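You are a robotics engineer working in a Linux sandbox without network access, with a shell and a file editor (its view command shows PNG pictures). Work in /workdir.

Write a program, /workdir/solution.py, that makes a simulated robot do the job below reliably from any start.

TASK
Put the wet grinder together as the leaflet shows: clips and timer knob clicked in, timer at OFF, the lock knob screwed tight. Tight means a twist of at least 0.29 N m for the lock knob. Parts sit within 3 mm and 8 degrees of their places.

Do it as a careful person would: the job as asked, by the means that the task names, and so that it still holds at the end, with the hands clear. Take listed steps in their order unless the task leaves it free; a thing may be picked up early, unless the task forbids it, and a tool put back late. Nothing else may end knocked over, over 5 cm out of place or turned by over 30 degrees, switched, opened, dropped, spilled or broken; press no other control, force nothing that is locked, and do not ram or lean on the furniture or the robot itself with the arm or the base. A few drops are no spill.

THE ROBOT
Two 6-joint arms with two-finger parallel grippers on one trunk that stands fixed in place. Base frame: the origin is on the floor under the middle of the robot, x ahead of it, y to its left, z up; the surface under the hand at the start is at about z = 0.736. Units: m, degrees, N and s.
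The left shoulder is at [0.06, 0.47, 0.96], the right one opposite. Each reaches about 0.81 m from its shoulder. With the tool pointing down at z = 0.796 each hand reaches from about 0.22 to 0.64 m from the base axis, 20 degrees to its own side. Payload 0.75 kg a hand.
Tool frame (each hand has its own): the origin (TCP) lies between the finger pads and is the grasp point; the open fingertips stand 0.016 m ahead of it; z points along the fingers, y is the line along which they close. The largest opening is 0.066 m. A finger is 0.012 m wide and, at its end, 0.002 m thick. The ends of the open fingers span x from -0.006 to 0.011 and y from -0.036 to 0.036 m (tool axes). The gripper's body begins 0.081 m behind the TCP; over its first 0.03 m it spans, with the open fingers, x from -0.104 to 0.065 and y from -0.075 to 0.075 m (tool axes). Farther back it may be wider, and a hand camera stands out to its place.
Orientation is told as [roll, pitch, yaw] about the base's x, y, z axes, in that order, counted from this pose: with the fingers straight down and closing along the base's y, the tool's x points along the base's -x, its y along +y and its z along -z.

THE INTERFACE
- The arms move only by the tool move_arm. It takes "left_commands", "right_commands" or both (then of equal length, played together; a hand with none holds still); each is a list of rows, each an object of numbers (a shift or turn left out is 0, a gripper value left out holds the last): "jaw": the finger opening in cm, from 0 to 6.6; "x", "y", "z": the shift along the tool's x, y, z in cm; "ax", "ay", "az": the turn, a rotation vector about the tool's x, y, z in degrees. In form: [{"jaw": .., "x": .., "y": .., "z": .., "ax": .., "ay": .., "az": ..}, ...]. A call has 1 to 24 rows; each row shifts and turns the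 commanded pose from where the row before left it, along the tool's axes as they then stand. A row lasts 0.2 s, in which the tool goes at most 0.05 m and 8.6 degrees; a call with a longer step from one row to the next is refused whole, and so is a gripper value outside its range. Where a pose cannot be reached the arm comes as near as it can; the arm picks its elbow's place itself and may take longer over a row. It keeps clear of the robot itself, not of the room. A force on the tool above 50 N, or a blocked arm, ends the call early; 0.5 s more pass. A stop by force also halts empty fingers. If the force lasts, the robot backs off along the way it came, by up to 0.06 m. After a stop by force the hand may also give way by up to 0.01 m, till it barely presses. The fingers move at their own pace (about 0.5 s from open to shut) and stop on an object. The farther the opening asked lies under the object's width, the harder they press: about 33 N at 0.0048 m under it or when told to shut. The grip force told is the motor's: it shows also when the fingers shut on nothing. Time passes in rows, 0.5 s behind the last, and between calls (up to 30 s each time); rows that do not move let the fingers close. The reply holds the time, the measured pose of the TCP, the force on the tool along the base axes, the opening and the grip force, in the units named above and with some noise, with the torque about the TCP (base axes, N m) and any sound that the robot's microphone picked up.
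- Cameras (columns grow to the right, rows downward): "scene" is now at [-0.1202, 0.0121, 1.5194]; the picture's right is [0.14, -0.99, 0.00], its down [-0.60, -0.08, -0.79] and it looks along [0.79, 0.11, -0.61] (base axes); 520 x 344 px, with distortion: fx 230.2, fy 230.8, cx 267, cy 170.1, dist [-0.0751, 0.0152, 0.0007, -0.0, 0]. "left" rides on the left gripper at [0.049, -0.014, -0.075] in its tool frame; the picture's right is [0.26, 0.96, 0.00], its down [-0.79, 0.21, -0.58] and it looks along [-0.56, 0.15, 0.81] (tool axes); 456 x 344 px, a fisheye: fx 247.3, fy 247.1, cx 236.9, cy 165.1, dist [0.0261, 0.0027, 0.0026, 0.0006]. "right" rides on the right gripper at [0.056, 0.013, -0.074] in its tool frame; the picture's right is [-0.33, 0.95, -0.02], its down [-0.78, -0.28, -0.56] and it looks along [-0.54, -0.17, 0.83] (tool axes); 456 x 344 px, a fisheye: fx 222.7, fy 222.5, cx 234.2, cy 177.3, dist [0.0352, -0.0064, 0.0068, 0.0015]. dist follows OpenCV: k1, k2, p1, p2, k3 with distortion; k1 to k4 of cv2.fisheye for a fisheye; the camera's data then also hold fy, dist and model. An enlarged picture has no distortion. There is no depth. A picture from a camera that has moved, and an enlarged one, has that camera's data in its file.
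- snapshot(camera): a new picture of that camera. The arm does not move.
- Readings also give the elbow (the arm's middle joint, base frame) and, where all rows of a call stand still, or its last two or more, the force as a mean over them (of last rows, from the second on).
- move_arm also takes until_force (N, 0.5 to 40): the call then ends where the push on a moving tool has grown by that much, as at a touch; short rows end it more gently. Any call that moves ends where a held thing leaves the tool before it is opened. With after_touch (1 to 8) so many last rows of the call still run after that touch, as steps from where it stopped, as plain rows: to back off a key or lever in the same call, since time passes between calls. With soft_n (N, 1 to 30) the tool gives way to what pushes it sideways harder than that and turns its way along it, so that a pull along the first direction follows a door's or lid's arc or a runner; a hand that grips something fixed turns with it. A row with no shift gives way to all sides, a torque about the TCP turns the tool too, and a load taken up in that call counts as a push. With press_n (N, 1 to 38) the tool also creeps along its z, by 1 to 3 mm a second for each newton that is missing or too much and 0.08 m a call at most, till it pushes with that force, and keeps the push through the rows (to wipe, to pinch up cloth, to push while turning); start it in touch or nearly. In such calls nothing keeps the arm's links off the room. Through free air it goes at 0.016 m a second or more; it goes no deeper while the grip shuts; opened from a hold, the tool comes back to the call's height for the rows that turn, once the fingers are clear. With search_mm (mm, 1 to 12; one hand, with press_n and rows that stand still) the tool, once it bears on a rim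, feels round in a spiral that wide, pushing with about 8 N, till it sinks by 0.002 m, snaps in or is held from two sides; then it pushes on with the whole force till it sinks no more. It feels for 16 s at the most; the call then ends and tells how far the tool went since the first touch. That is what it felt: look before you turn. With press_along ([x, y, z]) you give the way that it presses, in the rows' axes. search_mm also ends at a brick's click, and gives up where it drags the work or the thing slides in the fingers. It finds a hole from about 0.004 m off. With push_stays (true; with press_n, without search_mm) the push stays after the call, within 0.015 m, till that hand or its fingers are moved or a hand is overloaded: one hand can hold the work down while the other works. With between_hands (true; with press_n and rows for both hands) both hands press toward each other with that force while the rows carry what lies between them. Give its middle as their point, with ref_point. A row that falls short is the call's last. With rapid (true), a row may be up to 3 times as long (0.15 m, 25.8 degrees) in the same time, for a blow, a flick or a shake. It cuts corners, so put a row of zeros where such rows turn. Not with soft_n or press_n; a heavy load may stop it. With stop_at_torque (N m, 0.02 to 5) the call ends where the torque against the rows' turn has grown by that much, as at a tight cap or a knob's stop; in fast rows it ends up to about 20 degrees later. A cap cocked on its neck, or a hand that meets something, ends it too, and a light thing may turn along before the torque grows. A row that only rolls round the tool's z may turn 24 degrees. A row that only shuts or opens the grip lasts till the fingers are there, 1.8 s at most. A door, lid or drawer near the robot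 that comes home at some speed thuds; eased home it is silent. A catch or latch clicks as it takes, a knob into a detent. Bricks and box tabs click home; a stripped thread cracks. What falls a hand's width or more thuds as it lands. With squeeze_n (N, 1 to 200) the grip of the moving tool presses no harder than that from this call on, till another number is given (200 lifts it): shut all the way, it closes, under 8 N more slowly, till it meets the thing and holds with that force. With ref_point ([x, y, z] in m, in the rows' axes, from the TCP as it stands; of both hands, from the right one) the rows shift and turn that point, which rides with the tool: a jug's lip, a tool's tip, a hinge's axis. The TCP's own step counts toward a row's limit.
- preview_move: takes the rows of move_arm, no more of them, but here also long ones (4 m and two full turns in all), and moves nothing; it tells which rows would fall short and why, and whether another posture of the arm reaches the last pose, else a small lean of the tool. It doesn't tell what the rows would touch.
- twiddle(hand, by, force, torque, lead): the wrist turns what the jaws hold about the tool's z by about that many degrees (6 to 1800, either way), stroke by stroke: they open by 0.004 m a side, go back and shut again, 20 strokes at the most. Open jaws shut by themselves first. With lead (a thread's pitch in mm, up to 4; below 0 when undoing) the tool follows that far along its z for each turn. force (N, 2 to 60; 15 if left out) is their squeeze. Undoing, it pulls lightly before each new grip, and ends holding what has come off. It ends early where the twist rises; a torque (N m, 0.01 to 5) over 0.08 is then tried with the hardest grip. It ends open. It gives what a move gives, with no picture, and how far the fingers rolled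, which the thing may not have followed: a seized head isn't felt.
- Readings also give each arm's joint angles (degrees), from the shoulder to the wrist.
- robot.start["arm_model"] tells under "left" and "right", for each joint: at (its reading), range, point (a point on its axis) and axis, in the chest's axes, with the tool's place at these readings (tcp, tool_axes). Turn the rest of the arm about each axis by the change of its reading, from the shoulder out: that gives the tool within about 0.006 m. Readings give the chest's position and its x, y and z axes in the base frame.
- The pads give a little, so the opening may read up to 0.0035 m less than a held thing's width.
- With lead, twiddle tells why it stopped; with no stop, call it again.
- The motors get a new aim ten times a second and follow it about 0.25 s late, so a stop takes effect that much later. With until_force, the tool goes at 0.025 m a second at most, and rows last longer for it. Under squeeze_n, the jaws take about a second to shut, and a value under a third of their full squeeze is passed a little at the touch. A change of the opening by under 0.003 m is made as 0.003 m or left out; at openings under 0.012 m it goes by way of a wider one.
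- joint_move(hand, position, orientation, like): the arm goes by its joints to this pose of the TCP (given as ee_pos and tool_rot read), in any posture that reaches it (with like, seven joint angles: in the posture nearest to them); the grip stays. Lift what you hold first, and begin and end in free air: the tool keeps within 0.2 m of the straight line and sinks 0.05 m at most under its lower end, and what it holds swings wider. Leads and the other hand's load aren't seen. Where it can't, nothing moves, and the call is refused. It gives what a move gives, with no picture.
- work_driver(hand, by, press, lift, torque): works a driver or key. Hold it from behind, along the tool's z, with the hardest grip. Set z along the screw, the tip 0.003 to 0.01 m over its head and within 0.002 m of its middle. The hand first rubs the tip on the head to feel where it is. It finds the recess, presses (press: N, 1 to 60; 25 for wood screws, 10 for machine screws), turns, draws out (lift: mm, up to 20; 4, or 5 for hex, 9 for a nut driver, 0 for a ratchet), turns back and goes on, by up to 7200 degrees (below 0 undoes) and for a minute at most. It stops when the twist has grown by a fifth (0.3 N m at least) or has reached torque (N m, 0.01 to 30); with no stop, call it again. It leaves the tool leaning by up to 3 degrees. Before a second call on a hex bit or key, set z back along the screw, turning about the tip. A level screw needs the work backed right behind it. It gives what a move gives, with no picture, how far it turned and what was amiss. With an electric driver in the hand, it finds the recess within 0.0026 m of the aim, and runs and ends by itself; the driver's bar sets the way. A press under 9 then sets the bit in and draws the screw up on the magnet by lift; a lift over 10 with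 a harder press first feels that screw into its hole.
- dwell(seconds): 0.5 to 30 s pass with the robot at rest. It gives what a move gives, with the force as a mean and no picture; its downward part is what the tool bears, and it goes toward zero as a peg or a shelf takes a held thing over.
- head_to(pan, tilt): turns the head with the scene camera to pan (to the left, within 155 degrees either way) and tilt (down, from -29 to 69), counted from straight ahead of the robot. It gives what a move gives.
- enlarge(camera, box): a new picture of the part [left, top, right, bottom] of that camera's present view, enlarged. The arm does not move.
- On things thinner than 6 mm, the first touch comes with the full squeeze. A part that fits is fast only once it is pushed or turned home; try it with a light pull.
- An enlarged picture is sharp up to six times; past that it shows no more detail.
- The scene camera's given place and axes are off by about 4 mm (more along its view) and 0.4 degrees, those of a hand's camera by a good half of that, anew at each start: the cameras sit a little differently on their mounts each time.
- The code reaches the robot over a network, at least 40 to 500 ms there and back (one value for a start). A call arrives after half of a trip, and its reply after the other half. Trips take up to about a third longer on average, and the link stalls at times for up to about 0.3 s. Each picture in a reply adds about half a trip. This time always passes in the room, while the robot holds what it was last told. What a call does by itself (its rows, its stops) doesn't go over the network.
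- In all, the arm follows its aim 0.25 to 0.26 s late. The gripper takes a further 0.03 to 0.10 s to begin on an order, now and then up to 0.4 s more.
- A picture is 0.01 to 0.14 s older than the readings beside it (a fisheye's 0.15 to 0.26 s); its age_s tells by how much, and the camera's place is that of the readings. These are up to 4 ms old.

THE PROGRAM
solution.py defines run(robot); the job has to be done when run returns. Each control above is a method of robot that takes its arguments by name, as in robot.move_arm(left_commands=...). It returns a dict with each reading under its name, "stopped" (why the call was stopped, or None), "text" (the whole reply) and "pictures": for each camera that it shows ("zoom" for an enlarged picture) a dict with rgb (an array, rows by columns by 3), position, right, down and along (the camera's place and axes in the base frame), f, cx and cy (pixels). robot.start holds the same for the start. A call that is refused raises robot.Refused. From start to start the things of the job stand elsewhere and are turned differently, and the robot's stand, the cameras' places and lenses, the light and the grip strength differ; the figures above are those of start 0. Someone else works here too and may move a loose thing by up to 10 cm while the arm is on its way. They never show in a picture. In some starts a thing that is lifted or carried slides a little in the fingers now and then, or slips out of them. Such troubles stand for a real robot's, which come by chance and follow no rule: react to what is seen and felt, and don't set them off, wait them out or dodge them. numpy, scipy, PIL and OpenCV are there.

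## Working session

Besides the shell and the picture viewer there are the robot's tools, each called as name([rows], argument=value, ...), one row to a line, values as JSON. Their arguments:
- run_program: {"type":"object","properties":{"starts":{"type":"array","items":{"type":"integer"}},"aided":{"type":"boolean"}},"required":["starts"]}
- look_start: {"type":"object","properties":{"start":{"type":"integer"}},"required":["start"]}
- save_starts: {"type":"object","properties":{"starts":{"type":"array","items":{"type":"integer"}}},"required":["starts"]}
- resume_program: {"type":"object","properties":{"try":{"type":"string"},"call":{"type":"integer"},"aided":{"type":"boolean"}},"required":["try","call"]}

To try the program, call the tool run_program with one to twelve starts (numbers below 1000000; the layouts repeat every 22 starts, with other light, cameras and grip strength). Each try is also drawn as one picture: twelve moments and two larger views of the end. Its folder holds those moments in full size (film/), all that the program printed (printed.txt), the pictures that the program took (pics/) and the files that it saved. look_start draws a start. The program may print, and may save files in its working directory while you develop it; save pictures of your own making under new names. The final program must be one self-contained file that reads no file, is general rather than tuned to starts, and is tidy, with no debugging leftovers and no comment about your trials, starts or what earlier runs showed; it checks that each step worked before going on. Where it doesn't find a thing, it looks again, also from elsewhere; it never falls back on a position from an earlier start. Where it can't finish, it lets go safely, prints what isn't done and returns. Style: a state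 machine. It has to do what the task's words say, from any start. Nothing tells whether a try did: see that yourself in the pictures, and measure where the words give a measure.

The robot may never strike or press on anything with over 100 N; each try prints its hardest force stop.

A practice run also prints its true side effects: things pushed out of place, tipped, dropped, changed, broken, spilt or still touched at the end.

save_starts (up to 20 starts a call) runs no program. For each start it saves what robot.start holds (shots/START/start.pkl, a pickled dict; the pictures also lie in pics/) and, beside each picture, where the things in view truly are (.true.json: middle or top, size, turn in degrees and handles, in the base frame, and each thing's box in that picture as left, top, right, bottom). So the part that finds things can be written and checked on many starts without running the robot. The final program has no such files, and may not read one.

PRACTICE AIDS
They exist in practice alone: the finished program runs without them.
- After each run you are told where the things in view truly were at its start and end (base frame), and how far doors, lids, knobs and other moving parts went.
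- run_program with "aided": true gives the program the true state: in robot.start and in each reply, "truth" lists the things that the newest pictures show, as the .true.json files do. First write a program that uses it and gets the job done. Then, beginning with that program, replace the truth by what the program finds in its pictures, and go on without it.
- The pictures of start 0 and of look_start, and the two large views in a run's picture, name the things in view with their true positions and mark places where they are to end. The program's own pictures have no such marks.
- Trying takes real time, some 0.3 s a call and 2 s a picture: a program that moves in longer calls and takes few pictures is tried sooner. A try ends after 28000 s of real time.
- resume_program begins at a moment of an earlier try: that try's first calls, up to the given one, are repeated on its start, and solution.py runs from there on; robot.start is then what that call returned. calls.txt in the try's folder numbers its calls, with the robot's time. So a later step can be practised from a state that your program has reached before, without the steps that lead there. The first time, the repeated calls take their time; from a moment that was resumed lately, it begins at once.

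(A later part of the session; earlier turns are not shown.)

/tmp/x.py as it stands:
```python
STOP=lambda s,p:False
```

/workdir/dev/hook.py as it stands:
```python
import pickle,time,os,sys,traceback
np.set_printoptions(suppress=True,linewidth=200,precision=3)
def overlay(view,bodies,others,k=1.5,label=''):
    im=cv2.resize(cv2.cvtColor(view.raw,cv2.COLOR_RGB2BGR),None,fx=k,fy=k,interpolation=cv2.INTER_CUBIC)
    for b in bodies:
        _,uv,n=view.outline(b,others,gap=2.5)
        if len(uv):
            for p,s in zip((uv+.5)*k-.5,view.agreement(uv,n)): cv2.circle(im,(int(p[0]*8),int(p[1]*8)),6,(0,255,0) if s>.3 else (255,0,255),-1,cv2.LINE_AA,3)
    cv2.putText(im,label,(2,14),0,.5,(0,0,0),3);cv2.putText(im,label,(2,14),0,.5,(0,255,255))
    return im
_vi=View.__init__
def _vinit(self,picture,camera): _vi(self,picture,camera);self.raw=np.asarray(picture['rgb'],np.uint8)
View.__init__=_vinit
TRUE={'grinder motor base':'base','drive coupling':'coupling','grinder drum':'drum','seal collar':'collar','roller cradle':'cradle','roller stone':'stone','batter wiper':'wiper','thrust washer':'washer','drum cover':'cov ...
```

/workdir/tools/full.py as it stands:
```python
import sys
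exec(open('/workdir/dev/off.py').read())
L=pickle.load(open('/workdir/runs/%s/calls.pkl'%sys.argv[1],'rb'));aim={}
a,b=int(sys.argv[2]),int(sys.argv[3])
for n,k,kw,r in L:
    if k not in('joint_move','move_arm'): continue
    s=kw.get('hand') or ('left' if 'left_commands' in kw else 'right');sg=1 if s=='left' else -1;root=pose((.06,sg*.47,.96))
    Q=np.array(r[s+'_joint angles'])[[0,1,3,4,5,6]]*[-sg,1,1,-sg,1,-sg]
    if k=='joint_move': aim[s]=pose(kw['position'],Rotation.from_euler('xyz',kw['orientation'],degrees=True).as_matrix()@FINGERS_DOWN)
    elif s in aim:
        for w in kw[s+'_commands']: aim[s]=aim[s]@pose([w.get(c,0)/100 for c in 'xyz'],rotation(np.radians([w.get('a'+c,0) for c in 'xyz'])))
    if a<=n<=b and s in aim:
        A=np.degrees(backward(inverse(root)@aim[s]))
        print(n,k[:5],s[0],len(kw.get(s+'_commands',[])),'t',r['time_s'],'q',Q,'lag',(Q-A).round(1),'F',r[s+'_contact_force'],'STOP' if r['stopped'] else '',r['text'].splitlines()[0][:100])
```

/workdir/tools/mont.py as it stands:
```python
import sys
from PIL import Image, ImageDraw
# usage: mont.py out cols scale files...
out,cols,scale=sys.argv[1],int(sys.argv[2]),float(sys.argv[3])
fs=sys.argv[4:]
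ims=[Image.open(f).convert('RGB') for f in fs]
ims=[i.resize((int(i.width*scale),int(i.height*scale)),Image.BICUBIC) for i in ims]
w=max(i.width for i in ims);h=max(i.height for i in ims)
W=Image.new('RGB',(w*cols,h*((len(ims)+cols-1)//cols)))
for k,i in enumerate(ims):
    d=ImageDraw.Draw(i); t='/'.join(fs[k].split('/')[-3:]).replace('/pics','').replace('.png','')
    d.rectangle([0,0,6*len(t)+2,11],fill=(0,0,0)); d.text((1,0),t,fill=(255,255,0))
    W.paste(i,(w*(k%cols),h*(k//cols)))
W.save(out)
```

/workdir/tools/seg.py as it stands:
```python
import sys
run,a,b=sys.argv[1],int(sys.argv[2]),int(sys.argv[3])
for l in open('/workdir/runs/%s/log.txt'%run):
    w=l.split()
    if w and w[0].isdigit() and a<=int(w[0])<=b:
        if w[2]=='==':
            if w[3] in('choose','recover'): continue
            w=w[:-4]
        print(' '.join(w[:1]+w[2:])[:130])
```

View /tmp/m.png

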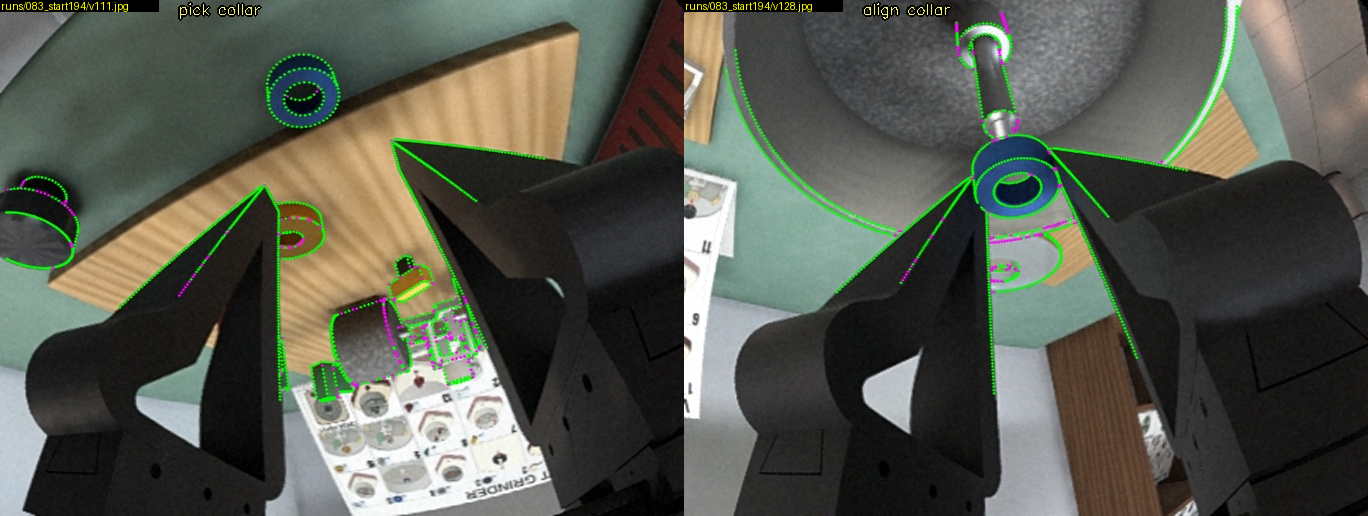

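```bash
cd /workdir && python tools/build.py dev/hook.py dev/dbg.py /tmp/x.py && python -c "import solution"
```

```text
2913 lines, longest 320
```

run_program(starts=[198,200,201,202,203,204,206])

```text
start 198: the program ran to its end; ended at 1501 s after 788 calls; force stops 3, the hardest at 50 N; side effects: none; picture: runs/084_start198/film.png
truly, at the start (base frame, m): grinder motor base middle [0.596, 0.03, 0.845], turned -89.0 degrees; drive coupling middle [0.418, -0.153, 0.751], turned 49.0 degrees; grinder drum middle [0.5, 0.331, 0.791], turned 11.0 degrees; seal collar middle [0.384, -0.247, 0.75], turned -4.0 degrees; roller cradle middle [0.687, -0.236, 0.778], turned 76.0 degrees; roller stone middle [0.562, -0.151, 0.773], turned 152.0 degrees; batter wiper middle [0.704, -0.355, 0.767], turned 80.0 degrees; roller stone middle [0.557, -0.284, 0.773], turned 85.0 degrees; batter wiper middle [0.514, -0.353, 0.767], turned 113.0 degrees; thrust washer middle [0.4, -0.288, 0.75], turned -83.0 degrees; drum cover middle [0.767, 0.286, 0.759], turned -15.0 degrees; axle clip middle [0.439, -0.21, 0.75], turned 93.0 degrees; axle clip middle [0.478, -0.256, 0.75], turned -153.0 degrees; lock knob middle [0.419, -0.365, 0.76], turned -104.0 degrees; timer knob middle [0.45, -0.307, 0.758], turned 152.0 degrees; parts board middle [0.558, -0.279, 0.743], turned -93.0 degrees
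truly, at the end (base frame, m): grinder motor base middle [0.431, 0.01, 0.845], turned -91.0 degrees; grinder drum middle [0.453, 0.01, 0.875], turned -129.0 degrees; seal collar middle [0.453, 0.01, 0.883], turned 52.0 degrees; roller cradle middle [0.452, 0.01, 0.883], turned -90.0 degrees; roller stone middle [0.452, -0.037, 0.871], turned -90.0 degrees; batter wiper middle [0.515, 0.009, 0.88], turned -90.0 degrees; roller stone middle [0.452, 0.055, 0.871], turned -90.0 degrees; batter wiper middle [0.389, 0.01, 0.88], turned 90.0 degrees; pressure sleeve middle [0.452, 0.01, 0.925], turned 129.0 degrees; thrust washer middle [0.452, 0.01, 0.939], turned -97.0 degrees; drum cover middle [0.453, 0.009, 0.925], turned 6.0 degrees; axle clip middle [0.452, -0.064, 0.89], turned 89.0 degrees; axle clip middle [0.453, 0.083, 0.89], turned -90.0 degrees; lock knob middle [0.453, 0.01, 0.957], turned -52.0 degrees; timer knob middle [0.331, -0.053, 0.833], turned -90.0 degrees
the left arm was stopped: stopped in row 9 (left hand): the arm was blocked; the commanded pose is now the measured one
The grinder is put together.
left: []

start 200: the program ran to its end; ended at 1217 s after 560 calls; force stops 0; side effects: none; picture: runs/084_start200/film.png
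truly, at the start (base frame, m): grinder motor base middle [0.48, 0.014, 0.843], turned -76.0 degrees; drive coupling middle [0.381, -0.2, 0.754], turned 27.0 degrees; grinder drum middle [0.37, 0.306, 0.792], turned -174.0 degrees; seal collar middle [0.485, -0.307, 0.753], turned 82.0 degrees; roller cradle middle [0.668, -0.265, 0.779], turned 63.0 degrees; roller stone middle [0.556, -0.18, 0.775], turned 118.0 degrees; batter wiper middle [0.662, -0.382, 0.768], turned -79.0 degrees; roller stone middle [0.556, -0.312, 0.775], turned -90.0 degrees; batter wiper middle [0.537, -0.388, 0.768], turned 55.0 degrees; pressure sleeve middle [0.497, 0.421, 0.758], turned -69.0 degrees; thrust washer middle [0.409, -0.269, 0.752], turned 30.0 degrees; drum cover middle [0.641, 0.303, 0.761], turned -139.0 degrees; axle clip middle [0.449, -0.212, 0.759], turned 47.0 degrees; axle clip middle [0.505, -0.254, 0.753], turned 51.0 degrees; lock knob middle [0.424, -0.41, 0.761], turned -63.0 degrees; timer knob middle [0.459, -0.361, 0.76], turned 51.0 degrees
truly, at the end (base frame, m): grinder motor base middle [0.414, -0.001, 0.843], turned -77.0 degrees; grinder drum middle [0.434, 0.004, 0.871], turned -155.0 degrees; roller cradle middle [0.433, 0.003, 0.879], turned 103.0 degrees; roller stone middle [0.443, -0.04, 0.868], turned 103.0 degrees; batter wiper middle [0.492, 0.016, 0.876], turned -77.0 degrees; roller stone middle [0.423, 0.046, 0.868], turned 103.0 degrees; batter wiper middle [0.375, -0.01, 0.876], turned 103.0 degrees; pressure sleeve middle [0.433, 0.004, 0.919], turned -77.0 degrees; thrust washer middle [0.434, 0.004, 0.933], turned 14.0 degrees; drum cover middle [0.434, 0.003, 0.92], turned -175.0 degrees; axle clip middle [0.418, 0.072,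 0.886], turned -81.0 degrees; axle clip middle [0.449, -0.066, 0.886], turned 103.0 degrees; lock knob middle [0.434, 0.004, 0.95], turned -94.0 degrees; timer knob middle [0.335, -0.083, 0.831], turned -80.0 degrees
The grinder is put together.
left: []

start 201: the program ran to its end; ended at 1069 s after 573 calls; force stops 0; side effects: none; picture: runs/084_start201/film.png
truly, at the start (base frame, m): grinder motor base middle [0.494, 0.064, 0.842], turned -95.0 degrees; drive coupling middle [0.353, -0.15, 0.751], turned -120.0 degrees; grinder drum middle [0.415, 0.338, 0.788], turned 175.0 degrees; seal collar middle [0.431, -0.219, 0.75], turned 115.0 degrees; roller cradle middle [0.615, -0.176, 0.777], turned -112.0 degrees; roller stone middle [0.502, -0.141, 0.773], turned 90.0 degrees; batter wiper middle [0.636, -0.309, 0.766], turned -58.0 degrees; roller stone middle [0.506, -0.248, 0.773], turned 94.0 degrees; batter wiper middle [0.533, -0.322, 0.766], turned 124.0 degrees; pressure sleeve middle [0.606, 0.347, 0.754], turned -131.0 degrees; thrust washer middle [0.348, -0.293, 0.75], turned -64.0 degrees; drum cover middle [0.731, 0.309, 0.757], turned -74.0 degrees; axle clip middle [0.415, -0.151, 0.757], turned 103.0 degrees; axle clip middle [0.354, -0.235, 0.75], turned -158.0 degrees; lock knob middle [0.371, -0.386, 0.759], turned 3.0 degrees; timer knob middle [0.415, -0.281, 0.757], turned -51.0 degrees
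truly, at the end (base frame, m): grinder motor base middle [0.403, 0.03, 0.842], turned -98.0 degrees; grinder drum middle [0.424, 0.027, 0.871], turned 132.0 degrees; roller cradle middle [0.424, 0.027, 0.879], turned -96.0 degrees; roller stone middle [0.429, 0.071, 0.867], turned 84.0 degrees; batter wiper middle [0.363, 0.033, 0.876], turned 83.0 degrees; roller stone middle [0.418, -0.018, 0.867], turned 84.0 degrees; batter wiper middle [0.484, 0.02, 0.876], turned -96.0 degrees; pressure sleeve middle [0.423, 0.027, 0.919], turned -179.0 degrees; thrust washer middle [0.424, 0.027, 0.933], turned -113.0 degrees; drum cover middle [0.424, 0.026, 0.92], turned -106.0 degrees; axle clip middle [0.432, 0.098, 0.885], turned 81.0 degrees; axle clip middle [0.415, -0.045, 0.885], turned 82.0 degrees; lock knob middle [0.423, 0.027, 0.951], turned 149.0 degrees; timer knob middle [0.298, -0.019, 0.83], turned -96.0 degrees
The grinder is put together.
left: []

start 202: the program ran to its end; ended at 1207 s after 559 calls; force stops 1, the hardest at 50 N; side effects: none; picture: runs/084_start202/film.png
truly, at the start (base frame, m): grinder motor base middle [0.493, 0.038, 0.844], turned -83.0 degrees; drive coupling middle [0.333, -0.192, 0.75], turned 93.0 degrees; grinder drum middle [0.396, 0.334, 0.788], turned 142.0 degrees; seal collar middle [0.449, -0.215, 0.75], turned 175.0 degrees; roller cradle middle [0.636, -0.195, 0.777], turned -54.0 degrees; roller stone middle [0.51, -0.176, 0.773], turned -80.0 degrees; batter wiper middle [0.627, -0.323, 0.766], turned 101.0 degrees; roller stone middle [0.525, -0.279, 0.772], turned 100.0 degrees; batter wiper middle [0.544, -0.372, 0.766], turned 122.0 degrees; thrust washer middle [0.378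, -0.326, 0.749], turned -137.0 degrees; drum cover middle [0.695, 0.332, 0.756], turned 132.0 degrees; axle clip middle [0.425, -0.17, 0.756], turned -25.0 degrees; axle clip middle [0.356, -0.256, 0.75], turned -77.0 degrees; lock knob middle [0.405, -0.382, 0.759], turned -122.0 degrees; timer knob middle [0.443, -0.337, 0.757], turned 168.0 degrees; parts board middle [0.512, 0.323, 0.739], turned -89.0 degrees
truly, at the end (base frame, m): grinder motor base middle [0.397, -0.002, 0.844], turned -85.0 degrees; grinder drum middle [0.419, 0.0, 0.874], turned 147.0 degrees; roller cradle middle [0.418, -0.001, 0.882], turned -84.0 degrees; roller stone middle [0.414, 0.043, 0.87], turned -84.0 degrees; batter wiper middle [0.481, 0.005, 0.879], turned -85.0 degrees; roller stone middle [0.423, -0.047, 0.87], turned 96.0 degrees; batter wiper middle [0.356, -0.007, 0.879], turned 96.0 degrees; pressure sleeve middle [0.419, -0.001, 0.924], turned 174.0 degrees; thrust washer middle [0.419, -0.001, 0.938], turned -162.0 degrees; drum cover middle [0.419, 0.001, 0.924], turned 85.0 degrees; axle clip middle [0.411, 0.073, 0.889], turned -84.0 degrees; axle clip middle [0.426, -0.075, 0.889], turned 95.0 degrees; lock knob middle [0.419, 0.0, 0.957], turned 30.0 degrees; timer knob middle [0.302, -0.075, 0.831], turned -84.0 degrees; parts board middle [0.512, 0.323, 0.739], turned -89.0 degrees
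the fingers did not get hold of the cradle
The grinder is put together.
left: []

start 203: the program ran to its end; ended at 1073 s after 520 calls; force stops 1, the hardest at 50 N; side effects: wg base is still touched; wg right board was pushed out of place; picture: runs/084_start203/film.png
truly, at the start (base frame, m): grinder motor base middle [0.476, 0.06, 0.849], turned -82.0 degrees; drive coupling middle [0.325, -0.155, 0.761], turned 99.0 degrees; grinder drum middle [0.364, 0.288, 0.797], turned 142.0 degrees; seal collar middle [0.383, -0.224, 0.76], turned 6.0 degrees; roller cradle middle [0.589, -0.176, 0.786], turned 85.0 degrees; roller stone middle [0.485, -0.153, 0.782], turned 97.0 degrees; batter wiper middle [0.631, -0.323, 0.776], turned -105.0 degrees; roller stone middle [0.501, -0.276, 0.782], turned 109.0 degrees; batter wiper middle [0.477, -0.361, 0.776], turned 105.0 degrees; thrust washer middle [0.352, -0.321, 0.759], turned 130.0 degrees; drum cover middle [0.645, 0.331, 0.767], turned 97.0 degrees; axle clip middle [0.419, -0.195, 0.76], turned 138.0 degrees; axle clip middle [0.383, -0.145, 0.76], turned 11.0 degrees; lock knob middle [0.375, -0.377, 0.769], turned -115.0 degrees; timer knob middle [0.407, -0.316, 0.767], turned 57.0 degrees; parts board middle [0.497, -0.252, 0.752], turned -83.0 degrees
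truly, at the end (base frame, m): grinder motor base middle [0.311, -0.133, 0.846], turned -85.0 degrees; grinder drum middle [0.331, -0.131, 0.875], turned 126.0 degrees; roller cradle middle [0.33, -0.132, 0.883], turned 92.0 degrees; roller stone middle [0.329, -0.087, 0.872], turned 92.0 degrees; batter wiper middle [0.391, -0.15, 0.868], turned -32.0 degrees; roller stone middle [0.332, -0.173, 0.872], turned 92.0 degrees; batter wiper middle [0.27, -0.134, 0.878], turned 92.0 degrees; pressure sleeve middle [0.478, 0.403, 0.764], turned 66.0 degrees; thrust washer middle [0.356, -0.485, 0.759], turned 127.0 degrees; drum cover middle [0.644, 0.331, 0.767], turned 97.0 degrees; axle clip middle [0.333, -0.204, 0.889], turned 92.0 degrees; axle clip middle [0.327, -0.061, 0.89], turned -88.0 degrees; lock knob middle [0.376, -0.543, 0.769], turned -118.0 degrees; timer knob middle [0.412, -0.483, 0.767], turned 54.0 degrees; parts board middle [0.457, 0.318, 0.749], turned -83.0 degrees; parts board middle [0.504, -0.424, 0.752], turned -86.0 degrees
the cradle has turned away from the wiper
the wiper does not go into its place
the wiper does not go into its place
the wiper does not go into its place
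the right arm was stopped: stopped in row 24 (right hand): the arm was blocked (hand on something outside); the commanded pose is now the measured one
the right arm was stopped: stopped in row 10 (right hand): the force on the tool passed its limit at 50 N (the readings are from after the stop); the commanded pose is now the measured one
the wiper has slipped out of the fingers
the right hand has not got to its goal
the wiper is not to be seen
the wiper is not to be seen
the right hand has not got to its goal
Not put on: wiper, sleeve, washer, lock knob, cover, timer knob
left: ['wiper']

start 204: the program ran to its end; ended at 1102 s after 533 calls; force stops 0; side effects: none; picture: runs/084_start204/film.png
truly, at the start (base frame, m): grinder motor base middle [0.469, 0.034, 0.851], turned -97.0 degrees; drive coupling middle [0.359, -0.156, 0.76], turned -79.0 degrees; grinder drum middle [0.37, 0.333, 0.797], turned -3.0 degrees; seal collar middle [0.354, -0.204, 0.759], turned -84.0 degrees; roller cradle middle [0.626, -0.222, 0.786], turned 87.0 degrees; roller stone middle [0.517, -0.18, 0.781], turned 85.0 degrees; batter wiper middle [0.591, -0.354, 0.775], turned -31.0 degrees; roller stone middle [0.512, -0.263, 0.782], turned 73.0 degrees; batter wiper middle [0.514, -0.352, 0.775], turned -151.0 degrees; pressure sleeve middle [0.52, 0.407, 0.763], turned -145.0 degrees; thrust washer middle [0.353, -0.278, 0.759], turned -29.0 degrees; drum cover middle [0.617, 0.299, 0.765], turned 138.0 degrees; axle clip middle [0.437, -0.161, 0.759], turned -45.0 degrees; axle clip middle [0.442, -0.289, 0.759], turned -41.0 degrees; lock knob middle [0.344, -0.393, 0.768], turned -172.0 degrees; timer knob middle [0.414, -0.326, 0.766], turned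 -5.0 degrees
truly, at the end (base frame, m): grinder motor base middle [0.399, 0.022, 0.851], turned -99.0 degrees; grinder drum middle [0.42, 0.019, 0.879], turned -31.0 degrees; seal collar middle [0.419, 0.018, 0.888], turned -123.0 degrees; roller cradle middle [0.419, 0.018, 0.888], turned -100.0 degrees; roller stone middle [0.412, -0.026, 0.876], turned -99.0 degrees; batter wiper middle [0.359, 0.028, 0.885], turned 81.0 degrees; roller stone middle [0.427, 0.063, 0.876], turned -99.0 degrees; batter wiper middle [0.48, 0.008, 0.885], turned -100.0 degrees; pressure sleeve middle [0.419, 0.018, 0.928], turned 174.0 degrees; thrust washer middle [0.419, 0.018, 0.942], turned 42.0 degrees; drum cover middle [0.42, 0.019, 0.929], turned 105.0 degrees; axle clip middle [0.431, 0.09, 0.894], turned -100.0 degrees; axle clip middle [0.408, -0.053, 0.894], turned 81.0 degrees; lock knob middle [0.42, 0.018, 0.96], turned -56.0 degrees; timer knob middle [0.292, -0.024, 0.838], turned -98.0 degrees; parts board middle [0.51, 0.322, 0.748], turned -90.0 degrees
The grinder is put together.
left: []

start 206: the program ran to its end; ended at 1243 s after 618 calls; force stops 0; side effects: none; picture: runs/084_start206/film.png
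truly, at the start (base frame, m): grinder motor base middle [0.497, 0.112, 0.855], turned -98.0 degrees; drive coupling middle [0.358, -0.126, 0.761], turned 24.0 degrees; grinder drum middle [0.321, 0.399, 0.8], turned -99.0 degrees; seal collar middle [0.336, -0.192, 0.76], turned -81.0 degrees; roller cradle middle [0.645, -0.142, 0.788], turned -169.0 degrees; roller stone middle [0.516, -0.098, 0.783], turned 95.0 degrees; batter wiper middle [0.595, -0.259, 0.777], turned -146.0 degrees; roller stone middle [0.526, -0.195, 0.783], turned -85.0 degrees; batter wiper middle [0.518, -0.266, 0.777], turned -89.0 degrees; pressure sleeve middle [0.507, 0.493, 0.765], turned 1.0 degrees; thrust washer middle [0.346, -0.24, 0.76], turned 54.0 degrees; drum cover middle [0.624, 0.417, 0.768], turned 46.0 degrees; axle clip middle [0.441, -0.11, 0.767], turned 23.0 degrees; axle clip middle [0.435, -0.148, 0.76], turned 124.0 degrees; lock knob middle [0.372, -0.323, 0.77], turned -164.0 degrees; timer knob middle [0.42, -0.249, 0.768], turned 15.0 degrees
truly, at the end (base frame, m): grinder motor base middle [0.379, 0.096, 0.855], turned -101.0 degrees; grinder drum middle [0.4, 0.092, 0.884], turned -126.0 degrees; roller cradle middle [0.399, 0.092, 0.893], turned -103.0 degrees; roller stone middle [0.389, 0.048, 0.881], turned 78.0 degrees; batter wiper middle [0.46, 0.078, 0.89], turned -103.0 degrees; roller stone middle [0.41, 0.137, 0.881], turned 78.0 degrees; batter wiper middle [0.338, 0.106, 0.89], turned 77.0 degrees; pressure sleeve middle [0.4, 0.092, 0.934], turned -30.0 degrees; thrust washer middle [0.4, 0.092, 0.948], turned -17.0 degrees; drum cover middle [0.401, 0.091, 0.935], turned 4.0 degrees; axle clip middle [0.383, 0.021, 0.899], turned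 78.0 degrees; axle clip middle [0.416, 0.164, 0.899], turned -104.0 degrees; lock knob middle [0.4, 0.092, 0.967], turned 127.0 degrees; timer knob middle [0.268, 0.053, 0.842], turned -101.0 degrees; parts board middle [0.493, 0.403, 0.751], turned -85.0 degrees
the clip lies another way
the clip lies another way
the fingers did not get hold of the clip
The grinder is put together.
left: []
```

```bash
cd /workdir && n=$(grep "turned away" runs/084_start203/log.txt | cut -d' ' -f1); python tools/seg.py 084_start203 $((n-16)) $((n+75)) | cut -c1-150 | head -100
```

```text
268 look 12 base:0.67/175 crad:0.71/467 wipe:0.73/207
268 seated wiper True [-0.3, -0.6, -0.0, -0.0, -0.1, 2.0]
268 == tick_off wiper
268 plan wiper right 1.0 30.2 False 0.0
268 == pick wiper
270 look 1 wipe:0.83/214
271 at grip [-0.33, 0.126, 0.05]
272 width 18.2 19.3
273 == carry wiper
275 == align wiper
276 look 9 base:0.36/72 crad:0.66/290 wipe:0.66/181
276 held [159.5]
276 align [8.1, 1.4, -34.3, -0.8, -0.4, 0.0] [-0.587, -0.153, -0.022, -0.031, 0.87, 0.4]
278 look 9 base:0.41/102 crad:0.66/256 wipe:0.61/138
278 look 9 base:0.41/102 crad:0.65/257 wipe:0.64/136
278 look 9 base:0.41/102 crad:0.68/243 wipe:0.35/124
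278 look 9 base:0.41/102 crad:0.66/256 wipe:0.58/140
278 held [119.9, 69.0, 53.7, 87.5]
278 align [-0.466, -0.136, -0.312, 0.081, -0.806, 0.319] [-0.6, -0.2, 0.2, 0.4, 1.5, 0.6]
278 == insert wiper
279 insert 0 [0.5, -1.1, -2.3] [16.1, 27.7, 1.3]
280 insert 0 [0.717, -0.677, -0.565] [0.0, 1.4, 7.8]
280 == release wiper
281 look 10 base:0.49/67 crad:0.58/651 wipe:0.19/40
281 look 10 base:0.49/67 crad:0.58/651 wipe:-0.00/27
281 look 9 base:0.49/67 crad:0.58/651
281 look 10 base:0.49/67 crad:0.58/651 wipe:0.33/38
281 held [47.8, -47.7, -3.3, 19.6]
282 TROUBLE the cradle has turned away from the wiper
283 look 8 base:0.78/182 crad:0.57/239
283 == align wiper
284 look 9 base:0.57/100 crad:0.61/224 wipe:0.78/85
284 look 9 base:0.57/100 crad:0.62/224 wipe:0.69/36
284 look 9 base:0.57/100 crad:0.64/213 wipe:0.60/31
284 look 9 base:0.57/100 crad:0.61/224 wipe:0.74/92
284 held [60.1, -17.6, 31.6, 97.3]
284 align [-11.6, -0.6, -3.2, 1.8, -20.3, 1.0] [-3.1, -0.5, 4.8, 0.8, 22.5, 1.6]
286 look 10 base:0.45/88 crad:0.47/545 wipe:0.53/22
286 look 10 base:0.46/88 crad:0.47/545 wipe:0.72/38
286 look 10 base:0.46/88 crad:0.47/545 wipe:0.56/36
286 look 10 base:0.46/88 crad:0.47/545 wipe:0.62/44
286 held [79.2, 40.8, 60.9, 61.9]
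286 align [0.8, 0.2, -1.0, -0.1, -2.1, 0.1] [-3.7, -0.5, 4.2, 0.5, 24.2, 1.6]
287 == insert wiper
288 insert 0 [-2.0, 3.1, 10.2] [-3.4, 2.0, 14.1]
289 == align wiper
290 look 10 base:0.43/88 crad:0.49/497 wipe:0.42/21
290 look 10 base:0.43/88 crad:0.49/497 wipe:0.71/53
290 look 10 base:0.43/88 crad:0.49/497 wipe:0.70/51
290 look 10 base:0.43/88 crad:0.49/497 wipe:0.61/42
290 held [73.0, 71.8, 47.5, 66.6]
290 align [-0.9, 2.5, 0.6, -0.1, -0.2, 2.8] [-3.7, -0.5, 4.1, 0.6, 24.4, 1.4]
291 == insert wiper
292 insert 0 [-1.4, 2.5, 10.6] [-6.2, -2.5, 15.4]
293 == align wiper
294 look 10 base:0.33/89 crad:0.49/493 wipe:0.57/68
294 look 10 base:0.33/89 crad:0.49/493 wipe:0.31/47
294 look 10 base:0.33/89 crad:0.49/493 wipe:0.74/58
294 look 10 base:0.33/89 crad:0.49/493 wipe:0.34/52
294 held [78.4, 62.9, 50.9, 61.2]
294 align [0.5, -0.4, 0.6, -0.5, 2.2, 2.5] [-2.9, -0.6, 4.6, 0.9, 22.6, 1.5]
296 == insert wiper
297 insert 0 [0.0, 1.0, 9.0] [-3.7, 1.4, 14.3]
298 TROUBLE the wiper does not go into its place
299 look 8 base:0.63/182 crad:0.21/181 ston:0.07/95 ston:0.30/89 clip:0.00/28 wipe:0.35/54
299 look 8 base:0.63/181 crad:0.21/179 ston:0.07/93 ston:0.32/87 clip:-0.00/28 wipe:0.35/54
299 look 8 base:0.63/181 crad:0.21/179 ston:0.07/93 ston:0.32/87 clip:-0.00/28 wipe:0.34/54
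299 == align wiper
300 look 10 base:0.55/89 crad:0.49/517 wipe:0.52/22
300 look 10 base:0.55/89 crad:0.49/517 wipe:0.70/39
300 look 10 base:0.55/89 crad:0.49/517 wipe:0.73/17
300 look 10 base:0.55/89 crad:0.49/517 wipe:0.39/59
300 held [93.0, 69.6, 57.4, 75.4]
300 align [-0.7, 2.1, -3.0, 0.7, -1.8, 1.2] [-3.6, -0.6, 4.1, 1.3, 24.6, 1.3]
301 == insert wiper
302 insert 0 [-1.4, 2.3, 11.2] [-5.6, -0.1, 16.2]
303 == align wiper
304 look 10 base:0.48/176 crad:0.47/539 wipe:0.38/16
304 look 10 base:0.48/176 crad:0.47/539 wipe:0.67/43
304 look 10 base:0.48/176 crad:0.47/539 wipe:0.60/43
304 look 10 base:0.48/176 crad:0.47/539 wipe:0.29/57
304 held [58.8, 68.7, 2.5, 35.4]
304 align [-0.9, -1.1, 7.2, 0.5, 0.4, 0.9] [0.5, -0.5, 6.8, 1.7, 24.6, 1.2]
306 == insert wiper
307 insert 0 [-1.7, 0.8, 0.3] [-2.5, 2.1, 9.3]
308 insert 0 [-0.7, 3.0, 13.4] [-7.7, -7.4, 17.0]
310 insert 1 [-0.8, 2.2, 13.5] [-2.0, 0.1, 14.5]
312 insert 2 [0.2, 3.1, 13.5] [-5.4, -3.2, 16.8]
314 insert 3 [0.4, 2.8, 13.3] [-3.3, 1.5, 15.1]
316 insert 4 [0.2, 2.6, 13.3] [-2.0, -0.6, 15.9]
318 insert 5 [0.7, 3.1, 13.4] [-4.8, -1.0, 17.0]
320 insert 6 [0.4, 1.5, 13.2] [-3.3, -4.2, 14.6]
321 == align wiper
322 look 10 base:0.51/87 crad:0.48/519 ston:0.24/113 wipe:0.68/20
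322 look 10 base:0.51/87 crad:0.48/519 ston:0.24/113 wipe:0.32/31
322 look 10 base:0.51/87 crad:0.48/519 ston:0.24/113 wipe:0.25/20
322 look 10 base:0.51/87 crad:0.48/519 ston:0.24/113 wipe:0.70/19
322 held [86.5, 21.0, 36.9, 70.5]
322 align [-0.7, 2.6, -1.6, 1.1, -2.2, 1.8] [-0.5, -0.5, 5.9, 2.1, 27.4, 0.9]
323 == insert wiper
```

```bash
cd /workdir && python tools/mont.py /tmp/m.png 3 0.85 runs/084_start203/v{270,276,278,281,284,286}.jpg; python tools/full.py 084_start203 275 282 | cut -c1-150; grep TROUBLE runs/084_start203/log.txt | cut -c1-90
```

```text
275 move_ r 4 t 578.4 q [ 60.9  44.3  43.9 -24.9  72.5  54.2] lag [ 0.2  0.2  0.6  0.2 -0.  -0. ] F [2.4, 6.7, 6.6]  time_s: 578.4
277 move_ r 10 t 582.1 q [ 60.3  46.6  45.9 -25.7  68.6  55.4] lag [ 0.   0.3 -0.   0.5  0.2 -0.2] F [2.4, 4.5, 5.9]  time_s: 582.1
279 move_ r 6 t 586.7 q [ 60.4  46.6  50.2 -26.9  64.5  57.1] lag [-0.3  3.  -0.2  0.5  0.3 -0.6] F [16.1, 27.7, 1.3]  time_s: 586.7
280 move_ r 4 t 588.2 q [ 60.5  46.9  52.  -27.8  62.4  58.7] lag [-0.2 -0.2 -0.1  0.1  0.2 -0.2] F [0.0, 1.4, 7.8]  time_s: 588.2
282 move_ r 4 t 593.8 q [ 60.4  45.8  48.  -26.7  66.9  56.2] lag [-0.1  3.1  1.   0.1 -0.2  0.2] F [1.6, 0.9, -8.8]  time_s: 593.8
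282 594s TROUBLE the cradle has turned away from the wiper
298 624s TROUBLE the wiper does not go into its place
338 693s TROUBLE the wiper does not go into its place
392 786s TROUBLE the wiper does not go into its place
394 796s TROUBLE the right arm was stopped: stopped in row 24 (right hand): the arm was bl
397 802s TROUBLE the right arm was stopped: stopped in row 10 (right hand): the force on t
397 802s TROUBLE the wiper has slipped out of the fingers
423 864s TROUBLE the right hand has not got to its goal
455 936s TROUBLE the wiper is not to be seen
485 1000s TROUBLE the wiper is not to be seen
515 1067s TROUBLE the right hand has not got to its goal
```

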